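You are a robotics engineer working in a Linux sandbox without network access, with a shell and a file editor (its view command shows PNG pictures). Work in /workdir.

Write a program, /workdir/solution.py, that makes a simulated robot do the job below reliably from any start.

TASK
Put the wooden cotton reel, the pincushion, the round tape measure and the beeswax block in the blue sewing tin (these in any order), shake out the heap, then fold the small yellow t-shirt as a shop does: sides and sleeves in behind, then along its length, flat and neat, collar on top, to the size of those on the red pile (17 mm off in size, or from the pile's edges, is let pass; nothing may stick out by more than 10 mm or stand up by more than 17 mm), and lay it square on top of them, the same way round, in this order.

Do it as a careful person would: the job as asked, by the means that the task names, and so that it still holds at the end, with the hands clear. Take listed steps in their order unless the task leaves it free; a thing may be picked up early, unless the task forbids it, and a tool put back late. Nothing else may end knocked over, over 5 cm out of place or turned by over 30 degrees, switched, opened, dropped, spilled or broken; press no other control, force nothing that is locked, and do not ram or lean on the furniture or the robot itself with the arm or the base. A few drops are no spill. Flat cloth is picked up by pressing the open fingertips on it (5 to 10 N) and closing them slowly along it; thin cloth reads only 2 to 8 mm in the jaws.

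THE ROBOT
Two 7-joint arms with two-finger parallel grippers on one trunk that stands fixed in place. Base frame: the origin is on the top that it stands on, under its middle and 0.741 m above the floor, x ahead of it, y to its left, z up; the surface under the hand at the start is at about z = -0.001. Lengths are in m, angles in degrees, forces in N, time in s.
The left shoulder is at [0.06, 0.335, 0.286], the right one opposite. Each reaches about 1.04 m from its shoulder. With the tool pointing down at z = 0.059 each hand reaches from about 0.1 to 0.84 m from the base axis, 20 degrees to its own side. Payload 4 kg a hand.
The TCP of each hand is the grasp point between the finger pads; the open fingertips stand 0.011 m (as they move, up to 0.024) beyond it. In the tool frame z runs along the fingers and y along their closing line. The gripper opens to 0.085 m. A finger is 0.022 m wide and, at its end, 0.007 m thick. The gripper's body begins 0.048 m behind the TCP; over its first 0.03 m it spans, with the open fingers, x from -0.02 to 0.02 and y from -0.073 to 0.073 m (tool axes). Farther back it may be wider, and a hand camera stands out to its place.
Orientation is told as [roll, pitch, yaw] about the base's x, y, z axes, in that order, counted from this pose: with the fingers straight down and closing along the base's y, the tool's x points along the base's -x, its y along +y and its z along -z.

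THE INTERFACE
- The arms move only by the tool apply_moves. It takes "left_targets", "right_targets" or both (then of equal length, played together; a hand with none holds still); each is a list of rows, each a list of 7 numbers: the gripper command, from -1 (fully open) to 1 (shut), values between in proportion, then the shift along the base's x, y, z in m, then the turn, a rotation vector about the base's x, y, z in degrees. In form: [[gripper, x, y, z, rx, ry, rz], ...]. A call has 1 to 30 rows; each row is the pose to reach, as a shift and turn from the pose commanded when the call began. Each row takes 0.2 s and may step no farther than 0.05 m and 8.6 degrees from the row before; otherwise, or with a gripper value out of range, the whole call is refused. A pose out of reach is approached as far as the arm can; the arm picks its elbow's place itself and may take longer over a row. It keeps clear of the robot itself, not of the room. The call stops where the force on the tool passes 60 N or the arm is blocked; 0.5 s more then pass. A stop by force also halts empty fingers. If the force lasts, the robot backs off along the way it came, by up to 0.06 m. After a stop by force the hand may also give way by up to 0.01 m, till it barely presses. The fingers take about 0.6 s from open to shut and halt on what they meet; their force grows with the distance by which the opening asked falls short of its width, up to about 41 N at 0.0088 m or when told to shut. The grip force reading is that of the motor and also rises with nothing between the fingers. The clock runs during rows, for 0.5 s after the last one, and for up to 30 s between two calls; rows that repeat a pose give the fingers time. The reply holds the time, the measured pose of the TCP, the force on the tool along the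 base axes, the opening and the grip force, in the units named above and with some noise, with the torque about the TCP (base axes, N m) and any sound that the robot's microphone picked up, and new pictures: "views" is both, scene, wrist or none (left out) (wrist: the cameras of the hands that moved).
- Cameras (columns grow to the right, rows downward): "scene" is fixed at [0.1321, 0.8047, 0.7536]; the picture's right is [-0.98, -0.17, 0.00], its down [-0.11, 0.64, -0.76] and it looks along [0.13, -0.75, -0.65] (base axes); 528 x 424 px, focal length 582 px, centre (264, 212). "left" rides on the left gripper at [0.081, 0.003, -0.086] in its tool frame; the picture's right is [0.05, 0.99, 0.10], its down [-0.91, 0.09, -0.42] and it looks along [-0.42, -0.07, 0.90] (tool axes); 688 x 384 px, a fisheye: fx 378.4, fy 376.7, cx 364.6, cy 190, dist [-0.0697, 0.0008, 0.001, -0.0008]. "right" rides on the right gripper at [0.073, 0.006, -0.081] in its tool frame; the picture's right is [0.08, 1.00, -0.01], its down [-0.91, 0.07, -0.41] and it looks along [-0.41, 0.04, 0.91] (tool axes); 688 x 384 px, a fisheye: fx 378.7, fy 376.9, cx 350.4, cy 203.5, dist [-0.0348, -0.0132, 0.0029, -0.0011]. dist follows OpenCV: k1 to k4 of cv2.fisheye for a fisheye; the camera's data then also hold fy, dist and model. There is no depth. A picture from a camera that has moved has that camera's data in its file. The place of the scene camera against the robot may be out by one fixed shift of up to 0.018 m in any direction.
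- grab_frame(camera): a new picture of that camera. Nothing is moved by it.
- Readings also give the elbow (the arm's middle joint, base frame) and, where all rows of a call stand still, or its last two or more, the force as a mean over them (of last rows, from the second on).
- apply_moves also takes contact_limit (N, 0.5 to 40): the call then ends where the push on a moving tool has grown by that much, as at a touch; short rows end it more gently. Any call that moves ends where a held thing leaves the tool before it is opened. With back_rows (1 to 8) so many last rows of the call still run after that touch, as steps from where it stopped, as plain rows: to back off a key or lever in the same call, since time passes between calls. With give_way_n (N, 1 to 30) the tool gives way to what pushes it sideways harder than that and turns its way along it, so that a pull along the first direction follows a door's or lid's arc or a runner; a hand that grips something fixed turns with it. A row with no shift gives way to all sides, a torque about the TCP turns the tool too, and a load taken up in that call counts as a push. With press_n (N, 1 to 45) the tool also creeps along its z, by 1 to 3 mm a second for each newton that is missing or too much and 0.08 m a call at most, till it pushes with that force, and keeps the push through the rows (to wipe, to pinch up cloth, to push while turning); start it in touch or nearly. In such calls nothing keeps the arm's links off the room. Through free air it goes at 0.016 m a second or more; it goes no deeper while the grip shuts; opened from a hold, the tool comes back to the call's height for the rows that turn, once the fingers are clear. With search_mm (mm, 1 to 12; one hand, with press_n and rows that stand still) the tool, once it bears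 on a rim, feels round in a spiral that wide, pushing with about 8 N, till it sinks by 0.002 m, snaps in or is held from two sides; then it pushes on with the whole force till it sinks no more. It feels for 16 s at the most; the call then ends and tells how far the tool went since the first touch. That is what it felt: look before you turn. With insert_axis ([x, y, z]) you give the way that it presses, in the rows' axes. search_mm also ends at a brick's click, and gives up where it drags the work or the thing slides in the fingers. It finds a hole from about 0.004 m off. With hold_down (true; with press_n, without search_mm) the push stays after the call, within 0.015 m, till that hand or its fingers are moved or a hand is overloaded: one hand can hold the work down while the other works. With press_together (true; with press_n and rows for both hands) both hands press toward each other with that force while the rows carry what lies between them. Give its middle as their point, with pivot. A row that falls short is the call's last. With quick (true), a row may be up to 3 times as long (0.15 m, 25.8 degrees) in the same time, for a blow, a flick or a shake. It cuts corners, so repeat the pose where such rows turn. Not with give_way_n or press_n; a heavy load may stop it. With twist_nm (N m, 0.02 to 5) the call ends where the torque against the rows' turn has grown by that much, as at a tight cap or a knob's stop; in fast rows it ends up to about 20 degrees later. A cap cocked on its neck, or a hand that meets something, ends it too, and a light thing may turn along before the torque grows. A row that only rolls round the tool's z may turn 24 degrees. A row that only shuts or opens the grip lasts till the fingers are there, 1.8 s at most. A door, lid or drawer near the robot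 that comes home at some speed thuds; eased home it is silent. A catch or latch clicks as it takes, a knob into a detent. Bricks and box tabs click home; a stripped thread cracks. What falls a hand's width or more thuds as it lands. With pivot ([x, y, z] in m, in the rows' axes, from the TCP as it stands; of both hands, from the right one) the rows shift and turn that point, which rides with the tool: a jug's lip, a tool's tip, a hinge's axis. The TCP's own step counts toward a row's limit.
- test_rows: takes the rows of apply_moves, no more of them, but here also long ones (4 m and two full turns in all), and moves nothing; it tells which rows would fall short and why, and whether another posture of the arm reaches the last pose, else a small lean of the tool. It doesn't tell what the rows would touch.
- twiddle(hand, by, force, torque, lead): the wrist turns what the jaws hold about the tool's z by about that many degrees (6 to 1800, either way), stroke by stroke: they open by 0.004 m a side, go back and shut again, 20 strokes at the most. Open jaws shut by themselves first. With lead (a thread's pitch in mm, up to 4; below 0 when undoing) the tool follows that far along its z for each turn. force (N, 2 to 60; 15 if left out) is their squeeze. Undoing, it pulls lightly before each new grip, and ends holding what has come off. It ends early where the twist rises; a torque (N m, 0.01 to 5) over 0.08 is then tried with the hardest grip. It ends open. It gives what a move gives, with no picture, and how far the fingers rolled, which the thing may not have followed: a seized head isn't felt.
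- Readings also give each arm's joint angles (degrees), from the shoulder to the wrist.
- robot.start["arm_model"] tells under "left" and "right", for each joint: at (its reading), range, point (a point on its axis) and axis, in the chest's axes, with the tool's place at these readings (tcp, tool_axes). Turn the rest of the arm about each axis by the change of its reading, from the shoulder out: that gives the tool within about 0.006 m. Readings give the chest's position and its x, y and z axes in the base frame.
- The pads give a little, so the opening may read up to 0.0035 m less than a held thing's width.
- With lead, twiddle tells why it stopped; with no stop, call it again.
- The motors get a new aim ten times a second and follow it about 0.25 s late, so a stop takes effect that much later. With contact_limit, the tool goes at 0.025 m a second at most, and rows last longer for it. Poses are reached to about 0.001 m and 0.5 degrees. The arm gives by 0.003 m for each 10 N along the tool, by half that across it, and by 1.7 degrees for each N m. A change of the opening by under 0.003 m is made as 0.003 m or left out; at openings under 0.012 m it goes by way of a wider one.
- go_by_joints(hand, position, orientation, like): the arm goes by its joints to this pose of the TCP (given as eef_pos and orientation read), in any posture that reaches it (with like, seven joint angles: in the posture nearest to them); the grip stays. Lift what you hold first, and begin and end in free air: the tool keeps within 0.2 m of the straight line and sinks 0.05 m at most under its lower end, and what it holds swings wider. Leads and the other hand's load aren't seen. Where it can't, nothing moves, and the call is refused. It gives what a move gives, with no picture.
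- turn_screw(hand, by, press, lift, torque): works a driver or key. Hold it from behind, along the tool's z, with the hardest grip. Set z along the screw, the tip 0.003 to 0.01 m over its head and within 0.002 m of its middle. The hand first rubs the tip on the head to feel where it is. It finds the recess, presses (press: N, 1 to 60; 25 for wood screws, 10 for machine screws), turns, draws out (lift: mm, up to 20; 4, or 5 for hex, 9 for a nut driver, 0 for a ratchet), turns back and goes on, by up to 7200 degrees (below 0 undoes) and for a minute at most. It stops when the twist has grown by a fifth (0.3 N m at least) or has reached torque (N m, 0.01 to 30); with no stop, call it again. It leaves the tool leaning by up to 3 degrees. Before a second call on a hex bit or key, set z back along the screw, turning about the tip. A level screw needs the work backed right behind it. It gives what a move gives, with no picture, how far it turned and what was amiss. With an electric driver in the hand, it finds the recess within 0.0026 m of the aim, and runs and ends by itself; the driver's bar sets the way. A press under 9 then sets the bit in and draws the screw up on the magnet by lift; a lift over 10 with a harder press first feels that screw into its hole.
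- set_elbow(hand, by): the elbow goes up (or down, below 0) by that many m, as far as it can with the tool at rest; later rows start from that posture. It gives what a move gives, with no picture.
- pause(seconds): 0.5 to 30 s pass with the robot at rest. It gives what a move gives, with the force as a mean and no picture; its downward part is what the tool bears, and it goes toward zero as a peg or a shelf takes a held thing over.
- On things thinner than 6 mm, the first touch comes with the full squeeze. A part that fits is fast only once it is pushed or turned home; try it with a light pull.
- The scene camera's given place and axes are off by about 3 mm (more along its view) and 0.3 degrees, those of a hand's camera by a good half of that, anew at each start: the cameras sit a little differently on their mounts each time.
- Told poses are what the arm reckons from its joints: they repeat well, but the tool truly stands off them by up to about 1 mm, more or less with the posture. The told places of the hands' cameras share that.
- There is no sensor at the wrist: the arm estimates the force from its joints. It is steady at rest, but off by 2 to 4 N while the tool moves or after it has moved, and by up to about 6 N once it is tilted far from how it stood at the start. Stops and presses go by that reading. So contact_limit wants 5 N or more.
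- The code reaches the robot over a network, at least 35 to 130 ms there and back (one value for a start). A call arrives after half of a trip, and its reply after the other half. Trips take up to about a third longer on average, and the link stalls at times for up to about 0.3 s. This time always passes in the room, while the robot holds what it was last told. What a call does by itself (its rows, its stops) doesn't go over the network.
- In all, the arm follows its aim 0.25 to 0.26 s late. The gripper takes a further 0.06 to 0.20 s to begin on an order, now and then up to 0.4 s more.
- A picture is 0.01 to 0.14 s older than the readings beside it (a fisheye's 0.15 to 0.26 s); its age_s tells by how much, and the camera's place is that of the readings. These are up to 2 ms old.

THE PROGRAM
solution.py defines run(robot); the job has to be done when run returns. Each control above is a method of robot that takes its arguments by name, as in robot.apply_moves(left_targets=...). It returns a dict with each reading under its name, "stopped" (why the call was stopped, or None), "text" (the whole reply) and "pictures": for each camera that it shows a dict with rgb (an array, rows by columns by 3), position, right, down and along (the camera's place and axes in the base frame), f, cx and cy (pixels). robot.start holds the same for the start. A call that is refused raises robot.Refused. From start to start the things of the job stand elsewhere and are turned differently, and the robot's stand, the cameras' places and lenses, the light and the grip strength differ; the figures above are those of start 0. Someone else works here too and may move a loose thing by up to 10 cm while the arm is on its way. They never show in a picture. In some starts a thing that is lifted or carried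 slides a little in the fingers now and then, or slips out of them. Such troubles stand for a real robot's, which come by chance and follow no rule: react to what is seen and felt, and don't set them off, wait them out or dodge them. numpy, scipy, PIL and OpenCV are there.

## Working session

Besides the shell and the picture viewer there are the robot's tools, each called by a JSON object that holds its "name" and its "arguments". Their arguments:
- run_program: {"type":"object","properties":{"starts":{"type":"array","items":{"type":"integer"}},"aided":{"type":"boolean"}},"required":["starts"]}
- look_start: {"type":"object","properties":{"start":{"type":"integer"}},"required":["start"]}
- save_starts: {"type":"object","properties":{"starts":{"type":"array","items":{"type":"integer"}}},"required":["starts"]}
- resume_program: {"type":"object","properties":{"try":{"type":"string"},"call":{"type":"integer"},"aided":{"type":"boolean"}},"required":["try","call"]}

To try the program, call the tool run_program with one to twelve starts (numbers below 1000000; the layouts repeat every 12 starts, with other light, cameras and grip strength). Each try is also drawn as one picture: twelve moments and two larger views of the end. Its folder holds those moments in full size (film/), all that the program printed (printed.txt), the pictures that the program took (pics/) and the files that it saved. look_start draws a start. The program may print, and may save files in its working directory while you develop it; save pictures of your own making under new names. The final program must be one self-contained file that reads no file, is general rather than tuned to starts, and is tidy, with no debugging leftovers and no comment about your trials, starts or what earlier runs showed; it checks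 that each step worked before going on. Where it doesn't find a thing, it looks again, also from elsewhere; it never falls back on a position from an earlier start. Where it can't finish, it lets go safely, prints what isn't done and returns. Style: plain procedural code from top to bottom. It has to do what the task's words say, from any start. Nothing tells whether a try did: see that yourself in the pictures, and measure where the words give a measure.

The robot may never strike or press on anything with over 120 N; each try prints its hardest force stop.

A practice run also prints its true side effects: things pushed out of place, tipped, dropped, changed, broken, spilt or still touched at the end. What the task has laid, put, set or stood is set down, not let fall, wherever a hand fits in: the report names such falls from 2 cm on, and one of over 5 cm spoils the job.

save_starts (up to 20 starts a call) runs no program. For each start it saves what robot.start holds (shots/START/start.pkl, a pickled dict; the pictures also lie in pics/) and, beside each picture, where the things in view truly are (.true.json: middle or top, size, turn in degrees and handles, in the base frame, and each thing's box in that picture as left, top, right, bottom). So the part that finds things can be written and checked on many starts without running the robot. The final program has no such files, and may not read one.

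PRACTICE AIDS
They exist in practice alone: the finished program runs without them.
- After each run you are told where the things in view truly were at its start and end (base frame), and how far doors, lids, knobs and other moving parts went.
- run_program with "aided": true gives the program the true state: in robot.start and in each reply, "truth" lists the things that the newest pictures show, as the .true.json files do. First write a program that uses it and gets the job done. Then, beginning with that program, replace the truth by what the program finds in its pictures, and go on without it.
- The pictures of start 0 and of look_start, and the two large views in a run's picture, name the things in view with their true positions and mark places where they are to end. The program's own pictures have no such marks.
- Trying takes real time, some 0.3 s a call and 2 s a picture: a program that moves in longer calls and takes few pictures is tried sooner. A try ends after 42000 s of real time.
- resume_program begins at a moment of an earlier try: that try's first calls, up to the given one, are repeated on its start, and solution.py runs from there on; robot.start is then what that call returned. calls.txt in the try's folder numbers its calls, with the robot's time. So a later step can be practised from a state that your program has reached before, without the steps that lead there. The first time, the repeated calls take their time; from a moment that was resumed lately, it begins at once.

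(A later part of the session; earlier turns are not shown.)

```bash
cd /workdir; cat dev/f_pile.py; cat dev/g_job.py
```

```text
# ---------------------------------------------------------------- onto the pile

GRIP_DEPTH = 0.02                   # how far in from its edge the folded shirt is pinched
SPRING = 0.01                       # how much of a pull it loses when it is let go
SHORT = 0.03                        # how far short of its place it is laid first, so that the pile's corners show
AXLE = 0.044                        # how far behind its middle it turns when it is trailed
BODY = (0.2, 0.176)                 # a folded shirt without its collar
CORNERS, RIM = footprint(PILE, 1), footprint(PILE, 5)
DRAG_RADIUS = 0.058                 # how far from its middle the pile's drag on the table acts

# Where the pile can be pushed, and the way into it there.
SPOTS = np.array([(x, side * PILE[1] / 2, -90 * side) for side in (-1, 1) for x in (-0.075, 0, 0.075)]
                 + [(end * PILE[0] / 2, y, 90 + 90 * end) for end in (-1, 1) for y in (-0.06, 0, 0.06)])


def see_pile():
    """Find the frame of the pile's top shirt, with x toward its collar and away from its print."""
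    pictures = view(patch(st['pile'], (-0.14, -0.12), (0.14, 0.12), PILE[2]), (0.4, 0.48), steep=4)
    frame, score = find(pictures, 'pile', st['pile'], 0.12)
    expect(score > SURE, 'the red pile is not to be seen')
    red, cells = from_above(pictures, redness, frame, 0.14, 0.034)[0], grid(0.14, CELL)
    inner = (np.abs(cells) < 0.07).all(2)
    red = red > 0.45 * np.median(red[inner])
    if cells[inner & ~red][:, 0].sum() > 0:
        frame, red = shifted(frame, 0, 0, 180), red[::-1, ::-1]
    exact = packet_of(frame, outline_of(red))[0]
    st['pile'][:] = exact if length(exact[:2] - frame[:2]) < 0.015 and abs(exact[2] - frame[2]) < 4 else frame


def off_body(frame, points):
    return beside(shifted(frame, -0.009), BODY, points)


def follow_pile(ways=(1, 1, 1)):
    """Correct x, y and yaw of the pile's top shirt by what the newest pictures show of it beside the yellow one."""
    red, known = from_above(st['pictures'], redness, st['pile'], 0.2, 0.036)
    cells = grid(0.2, CELL)
    yellow = outline_of(cv2.dilate((from_above(st['pictures'], yellowness, st['pile'], 0.2, 0.036)[0] > 0.22).astype(np.uint8), disc(1)))
    expect(yellow is not None, 'the yellow shirt is not on the pile')
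    votes = np.where(red > 0.7, 1, -1) * (known & ~filled(cv2.convexHull(yellow.astype(np.float32))[:, 0], 0.2) & (cells[..., 0] < 0.06))
    shifts = np.array([np.insert(grid(0.05, CELL), 2, yaw, axis=2) for yaw in range(-12, 13)])
    bodies = [off_body(np.array([0, 0, yaw]), grid(0.15, CELL)) < 0 for yaw in shifts[:, 0, 0, 2]]
    scores = [cv2.matchTemplate(votes.astype(np.float32), body.astype(np.float32), cv2.TM_CCORR) for body in bodies]
    st['pile'][:] = shifted(st['pile'], *shifts.reshape(-1, 3)[(scores - length(shifts * [1500, 1500, 3])).argmax()] * ways)


def see_packet(near):
    height, st['loose'] = level(near) + 0.012, near[2]
    outline = see_cloth(near, patch(near, (-0.14, -0.12), (0.14, 0.12), height), height, (0.42, 0.5), steep=5)
    expect(print_shows(outline), 'the front of the shirt is not on top')
    rough = best_fit(outline, CORNERS, 36)
    packet, outline = packet_of(shifted(near, *rough), into(rough, outline))
    expect(overlap(outline, CORNERS) > 0.75, 'the folded shirt is out of shape')
    return packet, outline


def fold_edge(outline):
    return np.median(edge(outline[:, ::-1], np.linspace(-0.06, 0.06, 7), -1))


def routes(packet, goal):
    """The frames along many routes on which the shirt, drawn by its fold, follows like a trailer to the goal.

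    Each is made of a straight, a bend, a straight, a bend and a straight; a radius above zero bends to the left.
    """
    radii = np.outer((1, -1), (0.07, 0.095, 0.125, 0.17, 0.25)).ravel()
    lead, first, second, last = np.transpose([*itertools.product(np.arange(0, 0.25, 0.04), radii, radii, (0, 0.03, 0.08, 0.15, 0.22, 0.3))])
    yaw = packet[2] + 180
    between = out_of(goal, np.c_[AXLE + last, -second]) - out_of(packet, np.c_[AXLE - lead, -first])
    slant = np.arcsin(np.clip((second - first) / length(between), -1, 1))
    across = bearing(between) - np.degrees(slant)
    bends = [np.abs(radius) * np.radians(np.sign(radius) * angle % 360) for radius, angle in ((first, across - yaw), (second, goal[2] + 180 - across))]
    legs = [(lead, np.inf), (bends[0], first), (length(between) * np.cos(slant), np.inf), (bends[1], second), (last, np.inf)]
    left, place = np.linspace(0, sum(long for long, _ in legs), 40), out_of(packet, (AXLE, 0))
    for long, radius in legs:
        part = np.clip(left, 0, long)
        angle = np.degrees(part / radius)
        left, place, yaw = left - long, place + (part * np.sinc(angle / 360))[..., None] * heading(yaw + angle / 2), yaw + angle
    return np.dstack([(place + AXLE * heading(yaw))[..., :2], yaw - 180])[:, np.abs(slant) < 1.5]


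def best_route(packet, pile):
    """The frames along a short, smooth route with room round it that brings the folded shirt onto a pile."""
    frames = routes(packet, shifted(pile, SHORT))
    swept = placed(frames[1:], RIM)
    steps, turns = length(np.diff(frames[..., :2], axis=0)), np.radians(np.diff(frames[..., 2], axis=0))
    near = np.clip(1 - beside(pile, PILE, swept).min(2) / 0.06, 0.0, 2.5)
    room = free_room(swept, but='pile').min(2)
    crowded = lack(room, 0.025, 0.002) + lack(room, 0.005, 0.0005)
    costs = (steps * (10 + 20 * near + crowded) + turns ** 2 / steps * (0.1 + 8 * near + (turns / steps / 12) ** 4)).sum(0)
    return {'cost': costs.min(), 'frames': frames[:, costs.argmin()], 'pile': pile}


def best_landing(packet):
    """The best route onto the pile, which may be turned toward it where room is short."""
    def turned(yaw):
        pile = shifted(st['home'], 0, np.clip(yaw / 500, -0.022, 0.022), yaw)
        room = free_room(out_of(pile, RIM), but='pile').min()
        return dearer(best_route(packet, pile), (yaw != 0) * (20 + abs(yaw) / 4 + lack(room, 0.005, 0.001)))

    return cheapest(map(turned, (0, -22, 22, -31, 31, -40, 40)), 55)


def pushed(x, y, way, far):
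    """How a folded shirt shifts and turns in its own frame when a spot of it is moved this far."""
    along, across, _ = heading(way).T
    spin = (x * across - y * along) / (DRAG_RADIUS ** 2 + x * x + y * y)
    angle = np.degrees(spin * far)
    drift = (along + spin * y) * heading(angle / 2).T + (across - spin * x) * heading(angle / 2 + 90).T
    return np.c_[(far * np.sinc(angle / 360) * drift[:2]).T, angle]


def plan_push(x, y, way, far):
    """A plan to push the pile with the side of the fingers, whose tips reach down to its lowest shirt."""
    first, middle, last = (shifted(shifted(st['pile'], *shift), x, y, way) for shift in pushed(x, y, np.full(3, way), np.linspace(0, far, 3)))
    stations = ((first, 0.02, 0.14, 25), (first, 0.02, 0.07, 8), (first, 0.02, 0, 0), (middle, 0, 0, 0), (last, 0, 0, 0),
                (last, 0.02, 0.003, 0), (last, 0.02, 0.14, 25))

    def planned(lean, hand):
        path = [(out_of(frame, (-back - FINGER / 2, 0), 0.006 + abs(lean) / 5000 + up),
                 turn(lean * heading(frame[2])) @ tool(frame[2], 11, frame[2]), slack) for frame, back, up, slack in stations]
        return dearer(plan_either_way({hand: path}, 0.01), abs(lean) / 5)

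    return cheapest(itertools.starmap(planned, itertools.product((0, 18, -18, 32, -32, 44, -44), HANDS)), 20)


def push(spot):
    """Push the pile (x, y, way, how far) and note where that should leave it."""
    best = plan_push(*spot)
    begin(best)
    (hand, path), = best['path'].items()
    if move({hand: [(*path[0], 0.01), path[1]]}) and move({hand: [path[2]]}, contact_limit=6):
        move({hand: path[3:]}, 0.015)
        st['pile'][:] = shifted(st['pile'], *pushed(*np.transpose([spot]))[0])
    else:
        move({hand: path[1::-1]})


def next_push(goal):
    """The first of the two pushes that bring the pile nearest to a frame."""
    reach = [plan_push(*spot, 0.04)['cost'] for spot in SPOTS]
    which, slant, far = np.transpose([*itertools.product(range(len(SPOTS)), (0, -20, 20), np.r_[0, 0.012:0.11:0.006])])
    pushes = np.c_[SPOTS[which.astype(int)] + np.outer(slant, (0, 0, 1)), far]
    shifts, costs = pushed(*pushes.T), (far > 0) * (3 + np.take(reach, which.astype(int)) / 10 + 20 * far + np.abs(slant) / 20)
    misses = (length(placed(shifts, shifts[:, :2]) - into(st['pile'], goal)) / 0.005) ** 2
    misses += ((shifts[:, 2:] + shifts[:, 2] - wrap(goal[2] - st['pile'][2])) / 2) ** 2
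    room = free_room(out_of(st['pile'], placed(shifts, RIM)), but='pile').min(1)
    cramped = lack(room, min(0.015, room[0], free_room(out_of(goal, RIM), but='pile').min()), 0.002)
    for _ in range(8):
        best = pushes[((misses + costs).min(1) + costs + cramped + BARRED * (far == 0)).argmin()]
        if plan_push(*best)['cost'] < BARRED:
            return best
        costs += BARRED * (far > 0) * (pushes[:, :3] == best[:3]).all(1)
    raise Failed('the pile is out of reach')


def pile_miss(goal):
    return length(st['pile'][:2] - goal[:2]) + abs(wrap(st['pile'][2] - goal[2])) / 400


def push_pile(goal, see, first=None):
    """Push the pile as near to a frame as it gets, after a first push if one is given; `see` finds it anew."""
    box = st['boxes'].pop('pile')
    for attempt in range(7):
        if first is None and pile_miss(goal) < 0.017 + 0.002 * attempt:
            break
        with contextlib.suppress(Failed):
            push(first or next_push(goal))
            see()
        first = None
    st['boxes']['pile'] = box


def plan_transfer(packet, outline):
    """A plan to drag the folded shirt low along the best route, lifting its fold only over the pile's edge."""
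    packet = shifted(packet, fold_edge(outline) + PILE[0] / 2)
    frames, grip = best_route(packet, st['pile'])['frames'], np.array([(GRIP_DEPTH - PILE[0] / 2, 0)])
    places = placed(frames, grip)[:, 0]
    run = np.cumsum(length(np.diff(places, axis=0, prepend=places[:1])))
    fold = beside(st['pile'], PILE, placed(frames, grip + np.outer((-0.08, 0, 0.08), (0, 1))))
    first, rim = (run[off > -0.005].max(initial=0) for off in (fold.min(1), fold[:, 1]))
    nodes = np.linspace(0, run[-1], 2 + int(run[-1] / 0.04))
    heights = np.interp(nodes, [first - 0.12, first - 0.035, min(rim + 0.015, run[-1] - 0.05), run[-1]], [0.035, P['lift'], P['lift'], PILE[2] + 0.02])
    frames = np.column_stack([np.interp(nodes, run, column) for column in frames.T])
    places, outs = placed(frames, grip)[:, 0], frames[:, 2] + 180
    path = [(at(place, height), tool(angle + 90), 58) for place, height, angle in zip(places, heights, outs)]
    end, axes, _ = path.pop()
    path += [(end + far * heading(outs[-1]), axes, 35) for far in (0, 0.06)]
    return cheapest(plan_pinch({hand: (at(places[0], 0.004), outs[0])}, {hand: path[1:]}, 2 * GRIP_DEPTH) for hand in HANDS)


def draw(best, spot):
    """Draw the shirt as planned, follow the top red one if it slips along, and let go at its spot (x, y, way out)."""
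    (hand, path), = pinch(best).items()
    kept(follow({hand: path[:-1]}, 0.025))
    axes = upright(hand)

    def over_spot(far, height):
        return out_of(shifted(st['pile'], *spot), (far, 0), PILE[2] + height), axes, 46

    for _ in range(4):
        st['pictures'] = [look(hand)]
        follow_pile((1, 0, 0))
        if length((over_spot(0, 0)[0] - pose(hand)[0])[:2]) < 0.006:
            break
        kept(carry({hand: [over_spot(0, 0.02)]}, pace=0.015))
    carry({hand: [over_spot(0, 0.012)]})
    move({hand: [(None, None, 0.025)]})
    carry({hand: [over_spot(0.035, 0.024), over_spot(0.035, 0.12)]}, pace=0.02)


def tug(packet, outline):
    """Draw the shirt square on the pile, by the spot of its fold or sides that moves and turns it most nearly so."""
    spots = [(edge(outline[:, ::-1], y, -1) + GRIP_DEPTH, y, 180) for y in np.linspace(-0.05, 0.05, 11)]
    spots += [(x, edge(outline, x, side) - side * GRIP_DEPTH, 90 * side) for side in (-1, 1) for x in np.linspace(-0.06, 0.04, 11)]
    x, y, out, slant, far = np.transpose([(*spot, slant, far) for spot in spots for slant in range(-50, 51, 5) for far in np.arange(0.004, 0.1, 0.002)])
    shifts = pushed(x, y, out + slant, far)
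    costs = (length(shifts[:, :2] - into(packet, st['pile'])) / 0.003) ** 2 + ((shifts[:, 2] - wrap(st['pile'][2] - packet[2])) / 1.7) ** 2
    i = (costs + (slant / 35) ** 2 + np.where(out == 180, (y / 0.04) ** 2, 4)).argmin()
    start = shifted(packet, x[i], y[i], out[i])
    end = shifted(shifted(shifted(packet, *shifts[i]), x[i], y[i], out[i]), SPRING)
    path = [(out_of(end, (beyond, 0), PILE[2] + 0.02), tool(end[2] + 90), 35) for beyond in (0, 0.035)]
    best = cheapest(plan_pinch({hand: (at(start, 0.004), start[2])}, {hand: path}, 2 * GRIP_DEPTH) for hand in HANDS)
    P['tug'] = (x[i], y[i], out[i], slant[i], far[i])
    draw(best, (*into(st['pile'], end), end[2] - st['pile'][2]))


def see_stack():
    """Look at the shirt on the pile and at the red one under it; give the shirt's frame and outline."""
    packet, outline = see_packet(st['pile'])
    follow_pile()
    return packet, outline


def bulge(outline):
    """The point that sticks out farthest at a folded shirt's fold or sides, and the shift that would bring it in line."""
    right, left = (np.median(edge(outline, np.linspace(-0.085, 0.085, 18), side)) for side in (-1, 1))
    shifts = np.clip(outline, (fold_edge(outline), right), (1, left)) - outline
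    worst = length(shifts) > length(shifts).max() - CELL
    worst &= length(outline - outline[length(shifts).argmax()]) < 0.04
    return outline[worst].mean(0), shifts[length(shifts).argmax()]


def smooth_out():
    """Pat the shirt on the pile flat and stroke in what sticks out."""
    packet, _ = see_stack()
    for spot in itertools.product(np.linspace(-0.076, 0.076, 5), (-0.056, 0, 0.056)):
        stroke(packet, spot, spot, PILE[2] + 0.005)
    packet, outline = see_stack()
    for spring in (0.008, 0.012, 0.016):
        point, shift = bulge(outline)
        if length(shift) > 0.007:
            start, end, pleat = point + np.outer((0.022, 0.022 + length(shift) + spring, 0.077), unit(shift))
            stroke(packet, start, end, PILE[2] + 0.006, closings=bearing(shift) + np.array([0, 45, -45, 90]))
            stroke(packet, pleat, pleat, PILE[2] + 0.005)
            packet, outline = see_stack()
    expect(length(bulge(outline)[1]) < P['out'], 'a part of the shirt sticks out')


def check_stack(packet, outline):
    points = into(st['pile'], out_of(packet, outline))
    expect(np.abs(np.ptp(outline, axis=0) - PILE[:2]).max() < P['final'], 'the shirt is not of the size of the red ones')
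    expect(np.abs([points.max(0), -points.min(0)] - CORNERS[0]).max() < P['final'], 'the shirt does not lie square on the pile')


def lay_on_pile(packet):
    """Turn the pile toward the folded shirt if need be, draw the shirt onto it, square them and push the pile back."""
    see_pile()
    landing = best_landing(packet)['pile']
    st['boxes']['shirt'] = (packet, PILE)
    push_pile(landing, see_pile)
    del st['boxes']['shirt']
    landing = st['pile'].copy()
    draw(plan_transfer(*see_packet(packet)), (GRIP_DEPTH + SHORT - PILE[0] / 2, 0, 180))
    slipped = -into(landing, st['pile'])[0]
    if slipped > 0.012:
        see_stack()
        push_pile(landing, see_stack, (-PILE[0] / 2, 0, 0, slipped + 0.004))
    packet, outline = see_stack()
    for good in (0, 0.016, 0.02):
        if pile_miss(packet) > good:
            tug(packet, outline)
            packet, outline = see_stack()
    check_stack(packet, outline)
    push_pile(st['home'], see_stack)
    smooth_out()
    st['pile'][:] = see_stack()[0]
    check_stack(*see_stack())


# ---------------------------------------------------------------- the job

def best_frame(frames, costs, judge, good, apart):
    """The best of some frames by their rough costs, together with what a closer look by `judge` adds."""
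    tried = []
    while len(tried) < 20 and len(frames) and min(tried, default=(np.inf,))[0] > costs.min() + good + 5 * len(tried):
        frame = frames[costs.argmin()]
        tried.append((costs.min() + judge(frame), *frame))
        different = length(frames[:, :2] - frame[:2]) + 0.002 * np.abs(frames[:, 2] - frame[2]) > apart
        frames, costs = frames[different], costs[different]
    expect(tried, 'there is no room on the table')
    return np.array(min(tried)[1:])


def reach_cost(hand, places, x, y, *outs):
    """A rough cost for a hand to pinch at a spot, best with the first of these bearings, for each of many folding places."""
    leans, outs = np.radians([0, 16, -16, 25, -25, 35, -35])[:, None, None, None], np.array(outs)[:, None]
    tips = np.c_[placed(places, np.array([(x, y)]))[:, 0], np.zeros(len(places))]
    span = length(tips + (TIP + WRIST) * (np.sin(leans) * heading(places[:, 2] + outs + 90) + np.cos(leans) * UP) - shoulder(hand))
    costs = lack(span, 0.28, 0.015) + lack(-span, -0.68, 0.012) + lack(-span, -0.712, 0.001) + 6 * leans[..., 0] ** 2
    costs += np.abs(outs - outs[0]) / 3 + lack(length(tips[:, :2] - shoulder(hand)[:2]), 0.27, 0.008)
    return costs.min((0, 1)) + lack(np.abs(beside(st['board'], BOARD, tips)), 0.048, 0.009)


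def pinching_cost(places, first, second):
    """The same for both hands at two spots."""
    return np.minimum(*(reach_cost('left', places, *a) + reach_cost('right', places, *b) for a, b in ((first, second), (second, first))))


def folding_cost(place):
    st['place'], cost = place, plan_length(shifted(place, 0.012), outline_of(filled(STRIP)))['cost']
    for side in (-1, 1):
        cost += plan_side(place, outline_of(filled(OPEN)), side, side * WIDTH / 2)['cost'] if cost < BARRED else BARRED
    return cost


def opening_cost(across):
    st['across'] = across
    return plan_shoulders(outline_of(filled(ACROSS)))['cost']


def choose_place():
    """Choose where to fold, with room for the open shirt and its edges in reach, and where to lay it across first."""
    places = np.array([shifted(st['table'], along, out, yaw - 90) for along in np.arange(0.25, TABLE[0] - 0.25, 0.015)
                       for out in np.arange(0.25, 0.5, 0.015) for yaw in range(-40, 41, 10)])
    places = places[free_room(placed(places, RIM - [0.13, 0]), but='pile').min(1) > 0]
    room = free_room(placed(places, outline_of(filled(OPEN))[::20])).min(1)
    places, room = places[room > 0], room[room > 0]
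    costs = lack(room, 0.035, 0.006) + lack(free_room(placed(places, OPEN[[3, 5, 6, 8]])), 0.085, 0.012).sum(1)
    costs += (places[:, 2] / 20) ** 2 + ((places[:, 2] + 90 - st['table'][2]) / 15) ** 2
    costs += pinching_cost(places, (0.2, 0.07, 0, 35), (0.2, -0.07, 0, -35))
    for side in (-1, 1):
        costs += pinching_cost(places, (-0.16, 0.16 * side, 90 * side, 125 * side, 170 * side), (0.11, 0.24 * side, 90 * side))
    st['place'] = best_frame(places, costs, folding_cost, 40, 0.03)
    shifts = lattice((-0.08, -0.06), (0.08, 0.06), 13)
    places = np.array([shifted(st['place'], *shift) for shift in shifts])
    costs = lack(free_room(placed(places, ACROSS)).min(1), 0.06, 0.008) + (length(shifts) / 0.03) ** 2
    st['across'] = best_frame(places, costs + pinching_cost(places, (-0.058, 0.235, 82, 57), (0.17, -0.008, 12, -13)), opening_cost, 30, 0.025)


def see_heap():
    """Search the table for the yellow shirt, and give a frame at it and its outline."""
    for frame in [st['place'], st['pile']] + [shifted(st['table'], along, 0.4) for along in (0.35, 1.1)]:
        with contextlib.suppress(Failed):
            outline = see_cloth(frame, patch(frame, (-0.3, -0.15), (0, 0.15)), 0.01)
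            middle = shifted(frame, *outline.mean(0))
            if level(middle) < PILE[2] and np.abs(outline).max() < REACH - 0.01:
                return frame, outline
            return middle, see_cloth(middle, patch(middle, (-0.15, -0.15), (0.15, 0.15)), level(middle) + 0.01)
    raise Failed('the yellow shirt is not to be seen')


def parking_cost(goal):
    """What it costs to take the tin to a place and back, and to fold while it stands there."""
    cost = 2 * plan_tin(st['tin'], goal)['cost'] + 2 * plan_tin(goal, st['tin'])['cost']
    if cost < BARRED:
        st['boxes']['tin'] = (goal, (*TIN[:2], TIN_FULL))
        cost += folding_cost(st['place'])
        del st['boxes']['tin']
    return cost


def parking_place(heap):
    """A place for the tin that is out of the way of the folding and of the way from there to the pile."""
    home = st['tin']
    goals = np.array([np.r_[shifted(st['table'], along, out)[:2], home[2] + wrap(st['table'][2] + yaw - home[2], 180)]
                      for along in np.arange(0.1, TABLE[0], 0.025) for out in np.arange(0.09, TABLE[1], 0.025) for yaw in (0, 45, 90, 135)])
    goals = goals[free_room(placed(goals, footprint(TIN))).min(1) > 0.008]
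    steps = np.linspace(home, goals, 18)
    walls = placed(steps, np.array([(TIN[0] / 2, 0), (-TIN[0] / 2, 0)]))
    astray = np.linspace(walls[0], walls[-1], len(walls)) - walls
    swept = (placed(steps, footprint(TIN))[:, :, None] + astray[:, :, :, None])[1:]
    room = np.minimum(free_room(swept), beside(*heap, swept)).min((0, 2, 3))
    frames = best_landing(shifted(st['place'], -0.13, 0, 180))['frames']
    busy = [(st['place'], (0.47, 0.52)), (st['board'], BOARD)] + [(frame, PILE) for frame in frames[::2]]
    clear = np.min([beside(*box, swept[-1, :, 0]).min(1) for box in busy], 0)
    costs = lack(room, 0.02, 0.003) + lack(clear, 0.07, 0.012) + 5 * length(goals[:, :2] - home[:2]) + np.abs(goals[:, 2] - home[2]) / 60
    spans = np.array([length(walls - shoulder(hand)[:2]) for hand in HANDS])
    costs += (lack(spans, 0.25, 0.01) + lack(-spans, -0.66, 0.005) + lack(into(st['table'], walls).min(-1), 0.1, 0.01)).max(1).min((0, 2))
    return best_frame(goals, costs, parking_cost, 30 + folding_cost(st['place']), 0.1)


def spread(frame, outline, tip):
    """Pick the shirt up by a tip, shake it out and lay it open, face down; give its frame and outline."""
    st['loose'] += 100
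    take_tip(frame, outline, tip)
    st['loose'] = st['place'][2]
    take_tail()
    outline = lay_across()
    expect(overlap(into(best_fit(outline, ACROSS, 24), outline), ACROSS) > 0.86, 'the shirt is still tangled')
    expect(not print_shows(outline), 'the shirt lies face up')
    follow(pinch(plan_shoulders(outline)))
    release()
    outline = see_cloth(st['place'], patch(st['place'], (-0.21, -0.22), (0.22, 0.22)))
    st['loose'] += -90 if print_shows(outline) else 90
    expect(not print_shows(outline), 'the shirt lies face up')
    frame, outline = lined_up(st['place'], outline)
    expect(overlap(outline, OPEN) > 0.88, 'the shirt does not lie open')
    return frame, outline


def fold(frame, outline):
    """Fold the open shirt's sides in and its collar end over; give the frame of the folded shirt."""
    xs, line = np.linspace(-0.17, 0.13, 13), -WIDTH / 2
    for side in (-1, 1):
        lead_cloth(plan_side(frame, outline, side, line))
        outline = see_cloth(frame, patch(frame, (-0.21, -0.11), (0.23, 0.17 - 0.06 * side)), 0.01)
        expect(np.abs(edge(outline, xs, side) - line).max() < 0.025, 'a side is not folded in straight')
        line = np.median(edge(outline, xs, side)) + WIDTH
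    lead_cloth(plan_length(frame, outline))
    packet, outline = see_packet(shifted(frame, -0.13, 0, 180))
    for height in P['brush']:
        if np.ptp(outline[:, 0]) < P['short']:
            stroke(packet, (0.005, 0), (0.15, 0), height + level(out_of(packet, (0.06, 0))), 0.06, (90, 55, 125))
            packet, outline = see_packet(packet)
    return packet


def make_room():
    """Choose where to fold and carry the tin out of the way."""
    see_pile()
    st.setdefault('home', st['pile'].copy())
    st.setdefault('tin home', st['tin'])
    choose_place()
    frame, outline = see_heap()
    move_tin(parking_place((shifted(frame, *(outline.min(0) + outline.max(0)) / 2), np.ptp(outline, axis=0))))


def put_shirt_away():
    """Shake out, fold and lay the shirt. After a mishap it is taken by its far corner on the side st['loose']."""
    frame, outline = see_heap()
    if 'loose' in st:
        tip = far_corner(frame, outline, st['loose'])
    else:
        tip = outline[(length(outline - outline.mean(0)) - 0.2 * length(outline - into(frame, st['board']))).argmax()]
        st['loose'] = st['place'][2]
    lay_on_pile(fold(*spread(frame, outline, tip)))


def put_pile_back():
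    if 'home' in st and pile_miss(st['home']) > 0.04:
        push_pile(st['home'], see_pile if st['left undone'] else see_stack)
        expect(pile_miss(st['home']) < 0.045, 'it does not get there')


def put_tin_back():
    if 'tin home' in st:
        move_tin(st['tin home'])
        fill_tin()


def attempt(what, step, times):
    """Try a step up to so many times, letting go after each mishap; False if it is left undone."""
    for _ in range(times):
        try:
            step()
            return True
        except Failed as trouble:
            print('Trouble with %s: %s' % (what, trouble))
            release()
    st['left undone'].append(what)
    return False


def job():
    steps = [('finding the things', survey, 3), ('filling the tin', fill_tin, 3), ('making room to fold', make_room, 3),
             ('folding the shirt onto the pile', put_shirt_away, P['tries'])]
    while steps and attempt(*steps.pop(0)):
        pass
    st['left undone'] += [what for what, _, _ in steps]
    attempt('putting the pile back', put_pile_back, 2)
    attempt('putting the tin back', put_tin_back, 3)
    print('Not done: ' + '; '.join(st['left undone']) if st['left undone'] else 'Done.')
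```

```bash
cd /workdir; cat dev/e_cloth.py
```

```text
# ---------------------------------------------------------------- handling cloth

SIDE = {'left': 1, 'right': -1}
WIDTH = 0.173                       # of the folded shirt
DIAGONAL = 0.455                    # from a held sleeve to the held far corner of the hem

# The shirt's outline on the folding place: laid down by a sleeve and the far corner of the hem, and lying open.
ACROSS = np.array([(-124, 262), (-146, 184), (-110, 160), (-130, -236), (-112, -252), (-54, -184), (76, -100), (96, -142),
                   (172, -130), (180, -26), (154, 102), (86, 190), (-20, 240)]) / 1000
OPEN = np.array([(-200, -160), (45, -162), (35, -200), (110, -245), (175, -175), (222, -55), (222, 55), (175, 175),
                 (110, 245), (35, 200), (45, 162), (-200, 160)]) / 1000
STRIP = np.clip(OPEN, [-1, -WIDTH / 2], [1, WIDTH / 2])


def cloth_map(pictures, frame, height):
    """Where the pictures show yellow cloth round a frame, and where they show the table at all."""
    yellow, known = from_above(pictures, yellowness, frame, REACH, height)
    yellow *= free_room(out_of(frame, grid(REACH, CELL)), but='pile') > 0
    return cv2.morphologyEx((yellow > 0.22).astype(np.uint8), cv2.MORPH_OPEN, disc(3)), known


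def see_cloth(frame, points, height=0.004, heights=(0.42, 0.52, 0.6), rounds=3, steep=1):
    """The outline of the yellow cloth in a frame, from pictures of these points and of where it goes on beyond them."""
    pictures = []
    for _ in range(rounds):
        pictures += view(points, heights, enough=0.95, steep=steep)
        st['pictures'], (st['cloth'], known) = pictures, cloth_map(pictures, frame, height)
        outline = outline_of(st['cloth'])
        if outline is None or area(outline) < 0.002:
            outline, points = None, patch(frame, (-0.3, -0.3), (0.3, 0.3))
            continue
        unseen = ~known & (cv2.dilate(filled(outline).astype(np.uint8), disc(3)) > 0)
        if unseen.sum() < 25:
            break
        points = out_of(frame, grid(REACH, CELL)[~known & (cv2.dilate(unseen.astype(np.uint8), disc(15)) > 0)][::20], height)
    if outline is None:
        raise Failed('the yellow shirt is not to be seen')
    return outline


def print_shows(outline):
    """Whether the newest map shows the shirt's print, which is on its front."""
    inner = cv2.erode(filled(outline).astype(np.uint8), disc(15))
    return (inner > st['cloth']).sum() * CELL ** 2 > 0.0006


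def walk(outline, index, distance):
    """The place on an outline that lies this far on from one of its points, and the way out there."""
    smooth = ndimage.gaussian_filter1d(np.roll(outline, -index, 0), 3, axis=0, mode='wrap')
    run = np.cumsum(length(np.diff(smooth, axis=0, prepend=smooth[:1])))
    k = np.abs(run - distance % run[-1]).argmin()
    along = unit(smooth[(k + 10) % len(smooth)] - smooth[k - 10])
    return smooth[k], np.array([along[1], -along[0]])


def footing(place, out, cloth, inner=0.0, outer=0.04):
    """The nearest place on the cloth from which the fingers, so far in and out of it, stand on one level."""
    shifts = lattice((-0.036, -0.036), (0.036, 0.036), 19)
    under = placed(np.insert(place[:2] + shifts, 2, out, axis=1), lattice((-inner - 0.011, -0.015), (outer + 0.011, 0.015)))
    steps = sum(np.ptp(np.sign(beside(st[name], size, under)), axis=1) for name, size in (('board', BOARD), ('pile', PILE)))
    depths = np.array([cv2.pointPolygonTest(cloth[:, :2].astype(np.float32), point, True) for point in place[:2] + shifts])
    return place + np.r_[shifts[(length(shifts) + 0.1 * steps + (depths < np.clip(depths[len(depths) // 2], 0.011, 0.016))).argmin()], 0]


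def plan_pinch(spots, then={}, gap=0.04, sweep=1.0):
    """A plan to pinch up cloth at spots (place, bearing of the outer finger) and go on by the waypoints `then`.

    With a sweep of 1 the inner finger stays at the place while the outer one comes to it.
    """
    paths, shifts = {}, {}
    for hand, (place, out) in spots.items():
        shifts[hand], axes = sweep * gap / 2 * heading(out), tool(out + 90)
        middle = place + shifts[hand]
        middle[2] += level(patch(np.r_[middle[:2], out], (-gap / 2 - 0.008, -0.012), (gap / 2 + 0.008, 0.012)))
        paths[hand] = [(middle + up * UP, axes, slack) for up, slack in ((0.13, 46), (0.05, -35), (0, -35))] + then.get(hand, [])
    return dict(plan_either_way(paths, gap), gap=gap, shifts=shifts)


def pinch(best):
    """Pinch as planned, a little farther in where the jaws stay empty, and give the waypoints that are to follow."""
    begin(best)
    empty, middle = best['path'], np.mean([path[2][0] for path in best['path'].values()], 0)
    for deeper in (0, 0.4, 0.8):
        inward = {hand: deeper * (0.025 * unit(middle - path[2][0]) - best['shifts'][hand]) for hand, path in empty.items()}
        move({hand: [(path[1][0] + inward[hand], path[1][1], best['gap'])] for hand, path in empty.items()})
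        move({hand: [(path[2][0] + inward[hand] + 0.008 * UP, path[2][1])] for hand, path in empty.items()}, contact_limit=12)
        parts = np.r_[np.zeros(5), np.linspace(0, 1, 7)]
        rows = {hand + '_targets': [[grip_value(best['gap'] * (1 - part)), *(-part * best['shifts'][hand]), 0, 0, 0] for part in parts]
                for hand in empty}
        command('apply_moves', **rows, press_n=8)
        st['gap'].update(dict.fromkeys(empty, 0.0))
        empty = {hand: path for hand, path in empty.items() if jaw(hand) < 0.0008}
        expect(all(jaw(hand) < 0.017 for hand in best['path']), 'the fingers hold more than cloth')
        if not empty:
            return {hand: path[3:] for hand, path in best['path'].items()}
        move({hand: [(pose(hand)[0] + 0.012 * UP,), (None, None, 0.025)] for hand in empty})
    raise Failed('the fingers find no cloth')


def kept(moved):
    if not moved:
        raise Failed('the cloth left a hand')


def release():
    """Lower whatever the hands hold, from high up toward the folding place, open them and go clear."""
    hands = [hand for hand in HANDS if holds(hand)]
    heights = {hand: pose(hand)[0][2] - st['table_z'] - level(pose(hand)[0]) for hand in hands}
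    if max(heights.values(), default=0) > 0.05:
        lows = {hand: pose(hand)[0] + 0.5 * (heights[hand] > 0.2) * (at(st['place']) - pose(hand)[0]) for hand in hands}
        with contextlib.suppress(Failed):
            carry({hand: [(at(low, level(low) + 0.05), upright(hand), 86)] for hand, low in lows.items()})
    if hands:
        with contextlib.suppress(Failed):
            move({hand: [(None, None, 0.035)] for hand in hands})
            carry({hand: [(pose(hand)[0] + 0.12 * UP, upright(hand), 46)] for hand in hands})


def abreast(frame, width, stations, axes):
    """Waypoints for both hands side by side over a frame: (forward, height, lean allowed) each."""
    return {hand: [(out_of(frame, (x, SIDE[hand] * width / 2), height), axes[hand], slack) for x, height, slack in stations]
            for hand in HANDS}


def shake():
    swing = 0.035 * heading(st['place'][2])
    paths = {hand: [(pose(hand)[0] + f * swing, upright(hand), 60) for f in (1, 1, -1, -1, 1, 1, 0)] for hand in HANDS}
    kept(carry(paths, pace=0.1, rest=3, quick=True))


def plan_tip(hand, frame, outline, tip, deep, closings, then=((0.0, 0.37, 60), (0.17, 0.29, 60), (-0.11, 0.04, 46))):
    """A plan to pinch the cloth a little way in from a tip of its outline, with the closing line turned from it by one of some angles."""
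    inward = unit(outline[length(outline - tip) < 0.05].mean(0) - tip)
    place, cloth, gap = out_of(frame, tip + deep * inward), out_of(frame, outline), 0.02 + deep
    return cheapest((plan_pinch({hand: (footing(place, closing, cloth, gap / 2, gap / 2), closing)},
                                abreast(st['across'], DIAGONAL, then, dict.fromkeys(HANDS, tool(closing + 90))), gap, sweep=0)
                     for closing in frame[2] + bearing(inward) + np.array(closings)), BARRED)


def far_corner(frame, outline, way):
    """The corner of an outline that lies farthest toward a bearing."""
    along, across = into(np.r_[outline.mean(0), way - frame[2]], outline).T
    return outline[(along + 0.35 * np.abs(across)).argmax()]


def take_tip(frame, outline, tip):
    """Take a tip of the cloth with the left hand; where that is out of its reach, the right hand draws it nearer first."""
    deep, closings = 0.035 if level(out_of(frame, outline)) == PILE[2] else 0.018, (0, 45, -45, 90)
    best = plan_tip('left', frame, outline, tip, deep, closings)
    if best['cost'] >= BARRED:
        pinch(plan_tip('right', frame, outline, tip, deep, closings, then=()))
        frame, (start, _), axes = shifted(st['place'], 0.15, 0.2), pose('right'), upright('right')
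        carry({'right': [(start + 0.08 * UP, axes, 60), (at(frame, 0.06), axes, 60)]})
        release()
        outline = see_cloth(frame, patch(frame, (-0.12, -0.12), (0.12, 0.12)), 0.01, rounds=1)
        best = plan_tip('left', frame, outline, far_corner(frame, outline, bearing(at(frame) - start)), 0.018, closings)
    pinch(best)


def take_tail():
    """Let the shirt hang from the left hand, lay its lowest part on the table and take its tip with the right hand."""
    place, axes = st['place'], upright('left')
    path = [(pose('left')[0] + 0.1 * UP, axes, 46), (out_of(place, (-0.07, -0.1), 0.57), axes, 86),
            (out_of(place, (-0.08, -0.12), 0.52), axes, 86), (out_of(place, (0.06, 0.24), 0.24), axes, 60)]
    make_way('right', arm_balls('left', plan({'left': path}, True)['q']['left']).reshape(-1, 4))
    kept(carry({'left': path[:2]}, rest=2))
    kept(carry({'left': path[2:]}))
    frame = shifted(np.r_[path[3][0][:2], bearing(path[2][0] - path[3][0])], 0.3)
    see_cloth(frame, patch(frame, (-0.06, -0.13), (0.14, 0.13)), heights=(0.33, 0.42), rounds=1)
    cells, pieces = grid(REACH, CELL), st['cloth'] * filled(outline_of(cv2.dilate(st['cloth'], disc(20))))
    tip = cells.reshape(-1, 2)[(pieces * (length(cells - [-0.3, 0]) - 0.35 * cells[..., 1])).argmax()]
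    outline = outline_of(pieces * (length(cells - tip) < 0.09))
    pinch(plan_tip('right', frame, outline, tip, 0.03, (90, 55, 125, 20)))


def lay_across():
    """Stretch the shirt between the hands, shake it out, lay it down and give its outline."""
    axes = {hand: upright(hand) for hand in HANDS}
    raised = abreast(st['across'], DIAGONAL, [(0.0, 0.37, 60)], axes)
    kept(carry({hand: [(pose(hand)[0] + 0.06 * UP, axes[hand], 46)] + raised[hand] for hand in HANDS}))
    shake()
    carry(abreast(st['across'], DIAGONAL - 0.01, [(0.17, 0.31, 60), (0.17, 0.27, 60), (-0.11, 0.02, 35)], axes))
    release()
    return see_cloth(st['across'], patch(st['across'], (-0.1, -0.2), (0.2, 0.2)), 0.008, rounds=2)


def plan_shoulders(outline):
    """A plan to take the shoulders of a shirt that lies across, let it hang and lay it open."""
    place, spots = st['across'], {}
    cuff = (into(best_fit(outline, ACROSS, 24), outline) @ [0.8, -0.6]).argmax()
    for hand in HANDS:
        point, out = walk(outline, cuff, 0.29 + SIDE[hand] * (0.072 + P['wide'][hand]))
        ways = [(footing(out_of(place, point - 0.028 * out), way, out_of(place, outline)), way)
                for way in place[2] + bearing(out) + np.array([0, 25, -25, 45, -45])]
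        spots[hand] = cheapest((dict(plan_pinch({hand: way}), way=way) for way in ways), 15)['way']
    stations = [(0.03, 0.15, 60), (-0.1, 0.42, 60), *[(-0.23, 0.41, 60)] * 3, (-0.22, 0.36, 60), (-0.12, 0.3, 60), (0.15, 0.06, 46), (0.165, 0.008, 35)]
    return plan_pinch(spots, abreast(shifted(st['place'], 0, 0.01), 0.12 + 0.9 * sum(P['wide'].values()), stations, dict.fromkeys(HANDS, tool(place[2] + 90))))


def edge(outline, xs, side):
    """How far an outline reaches to one side at these places along it."""
    level = np.abs(outline[:, 0] - np.asarray(xs)[..., None]) < 1.5 * CELL
    return side * np.where(level, side * outline[:, 1], -1).max(-1)


def lined_up(frame, outline):
    """A frame along the shirt's middle with its origin half a shirt from the hem, and the outline in it."""
    for _ in range(3):
        hem = np.median(edge(outline[:, ::-1], np.linspace(-0.06, 0.06, 7), -1))
        xs = hem + np.linspace(0.06, 0.18, 7)
        slope, offset = np.polyfit(xs, (edge(outline, xs, 1) + edge(outline, xs, -1)) / 2, 1)
        shift = np.array([hem + 0.2, offset + slope * (hem + 0.2), np.degrees(np.arctan(slope))])
        frame, outline = shifted(frame, *shift), into(shift, outline)
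    return frame, outline


def arc(start, reach, skew, out, end, lean, aside):
    """Waypoints that turn held cloth over a line `reach` inward of it, leave it `end` above the surface and go clear."""
    line, path = start - reach * heading(out), []
    end += level(patch(np.r_[line[:2], out], (-reach - 0.03, -0.02), (-reach + 0.03, 0.02)))
    for angle in range(30, 181, 30):
        part = angle / 180
        across, up, _ = [reach - 0.004 * part, reach, 0] * heading(angle)
        path.append((line + across * heading(out) + (0.003 + 0.85 * up + end * part) * UP + min(1, 2 * part) * aside,
                     tool(out + 90 + skew * (1 - P['mirror'] * part), lean * max(0, 1.5 * part - 0.5), out), 46))
    away = path[-1][0] - 0.03 * heading(out)
    return path + [(away + up * UP, *path[-1][1:]) for up in (0.02, 0.1)]


def plan_fold(cloth, grips, out, end, gap, lean, stretch=0.0):
    """A plan to pinch cloth at two grips (place, distance from the fold, skew of the jaws) and fold it over."""
    places = [footing(place, out + skew, cloth, outer=gap) for place, _, skew in grips]
    grips = [(place, reach + (place - wanted) @ heading(out), skew) for place, (wanted, reach, skew) in zip(places, grips)]
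    middle = (grips[0][0] + grips[1][0]) / 2
    order = sorted((HANDS, HANDS[::-1]), key=lambda hands: sum(length(grip[0] - shoulder(hand)) ** 2 for hand, grip in zip(hands, grips)))
    return cheapest((plan_pinch({hand: (place, out + skew) for hand, (place, _, skew) in zip(hands, grips)},
                                {hand: arc(*grip, out, end, lean, stretch * unit(grip[0] - middle)) for hand, grip in zip(hands, grips)}, gap)
                     for hands in order), 20)


def plan_side(frame, outline, side, line):
    """A plan to fold a side in by its hem and its sleeve."""
    sleeve = np.arange(0.03, 0.14, 0.004)
    cuff = sleeve[(ndimage.uniform_filter1d(side * edge(outline, sleeve, side), 7) + P['high'] * sleeve).argmax()]

    hem = np.median(edge(outline[:, ::-1], side * np.linspace(0.1, 0.13, 5), -1))

    def grip(x, deep, more, skew=0):
        y = edge(outline, max(x, hem + 0.035), side) - side * deep
        return out_of(frame, (x, y)), side * (y - line) + more, side * skew

    return cheapest((plan_fold(out_of(frame, outline), [grip(hem + 0.04 - skew / 4000, 0.024, P['more'][0], skew), grip(cuff, deep, P['more'][1])], frame[2] + 90 * side, 0.012, 0.04, 30)
                     for skew, deep in ((0, 0.024), (35, 0.024), (0, 0.045), (55, 0.024), (80, 0.024), (35, 0.06))), 60)


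def plan_length(frame, outline):
    """A plan to fold the collar end over the hem end by the shoulders."""
    xs = np.r_[-0.17:-0.08:0.02, 0.08:0.17:0.02]
    slope, offset = np.polyfit(xs, (edge(outline, xs, 1) + edge(outline, xs, -1)) / 2, 1)
    shift = np.array([0, offset, np.degrees(np.arctan(slope))])
    frame, outline, ys = shifted(frame, *shift), into(shift, outline), np.array(P['ys'])
    xs, line = edge(outline[:, ::-1], ys, 1), outline[:, 0].max() - PILE[0] + 0.003
    return cheapest((plan_fold(out_of(frame, outline), [(out_of(frame, (x, y), 0.003), x - line, skew) for x, y, skew in zip(xs - deep, ys, skews)],
                               frame[2], 0.015, gap, 10, P['stretch'])
                     for skews in ((0, 0), (0, 35), (-35, 0)) for deep, gap in ((P['deep'], P['deep'] + 0.01), (0.035, 0.036))), 60)


def lead_cloth(best):
    """Pinch cloth, lead it as planned and take the last two steps with open fingers."""
    then = pinch(best)
    kept(follow({hand: path[:-2] for hand, path in then.items()}, 0.03))
    move({hand: [(None, None, 0.025)] for hand in then})
    follow({hand: path[-2:] for hand, path in then.items()}, 0.02)


def stroke(frame, start, end, height, gap=0.025, closings=(90, 0, 45, 135)):
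    """Set the open fingertips down at a spot in a frame and lead them level to another, if a hand gets there."""
    stations = [(start, 0.12, 46), (start, 0.05, -35), (start, 0, -35), *[(end, 0, -35)] * 3, (end, 0.05, -35), (end, 0.12, 46)]
    paths = [[(out_of(frame, spot, height + up), tool(frame[2] + closing + 90), slack) for spot, up, slack in stations] for closing in closings]
    best = cheapest((plan_either_way({hand: path}, gap) for path in paths for hand in HANDS), 30)
    if best['cost'] < BARRED:
        begin(best)
        move({hand: [(*waypoint, gap) for waypoint in path[1:]] for hand, path in best['path'].items()}, 0.025)


def packet_of(frame, outline):
    """The frame of a folded shirt (x toward the collar, as about in the given frame) and the outline in it."""
    for _ in range(3):
        middle = (outline.min(0) + outline.max(0)) / 2
        xs, ys = middle[0] + np.linspace(-0.085, 0.05, 12), middle[1] + np.linspace(-0.07, 0.07, 12)
        left, right, fold = edge(outline, xs, 1), edge(outline, xs, -1), edge(outline[:, ::-1], ys, -1)
        slope = (np.polyfit(xs, left, 1)[0] + np.polyfit(xs, right, 1)[0] - np.polyfit(ys, fold, 1)[0]) / 3
        shift = np.array([(np.median(fold) + outline[:, 0].max()) / 2, np.median(left + right) / 2, np.degrees(np.arctan(slope))])
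        frame, outline = shifted(frame, *shift), into(shift, outline)
    return frame, outline
```

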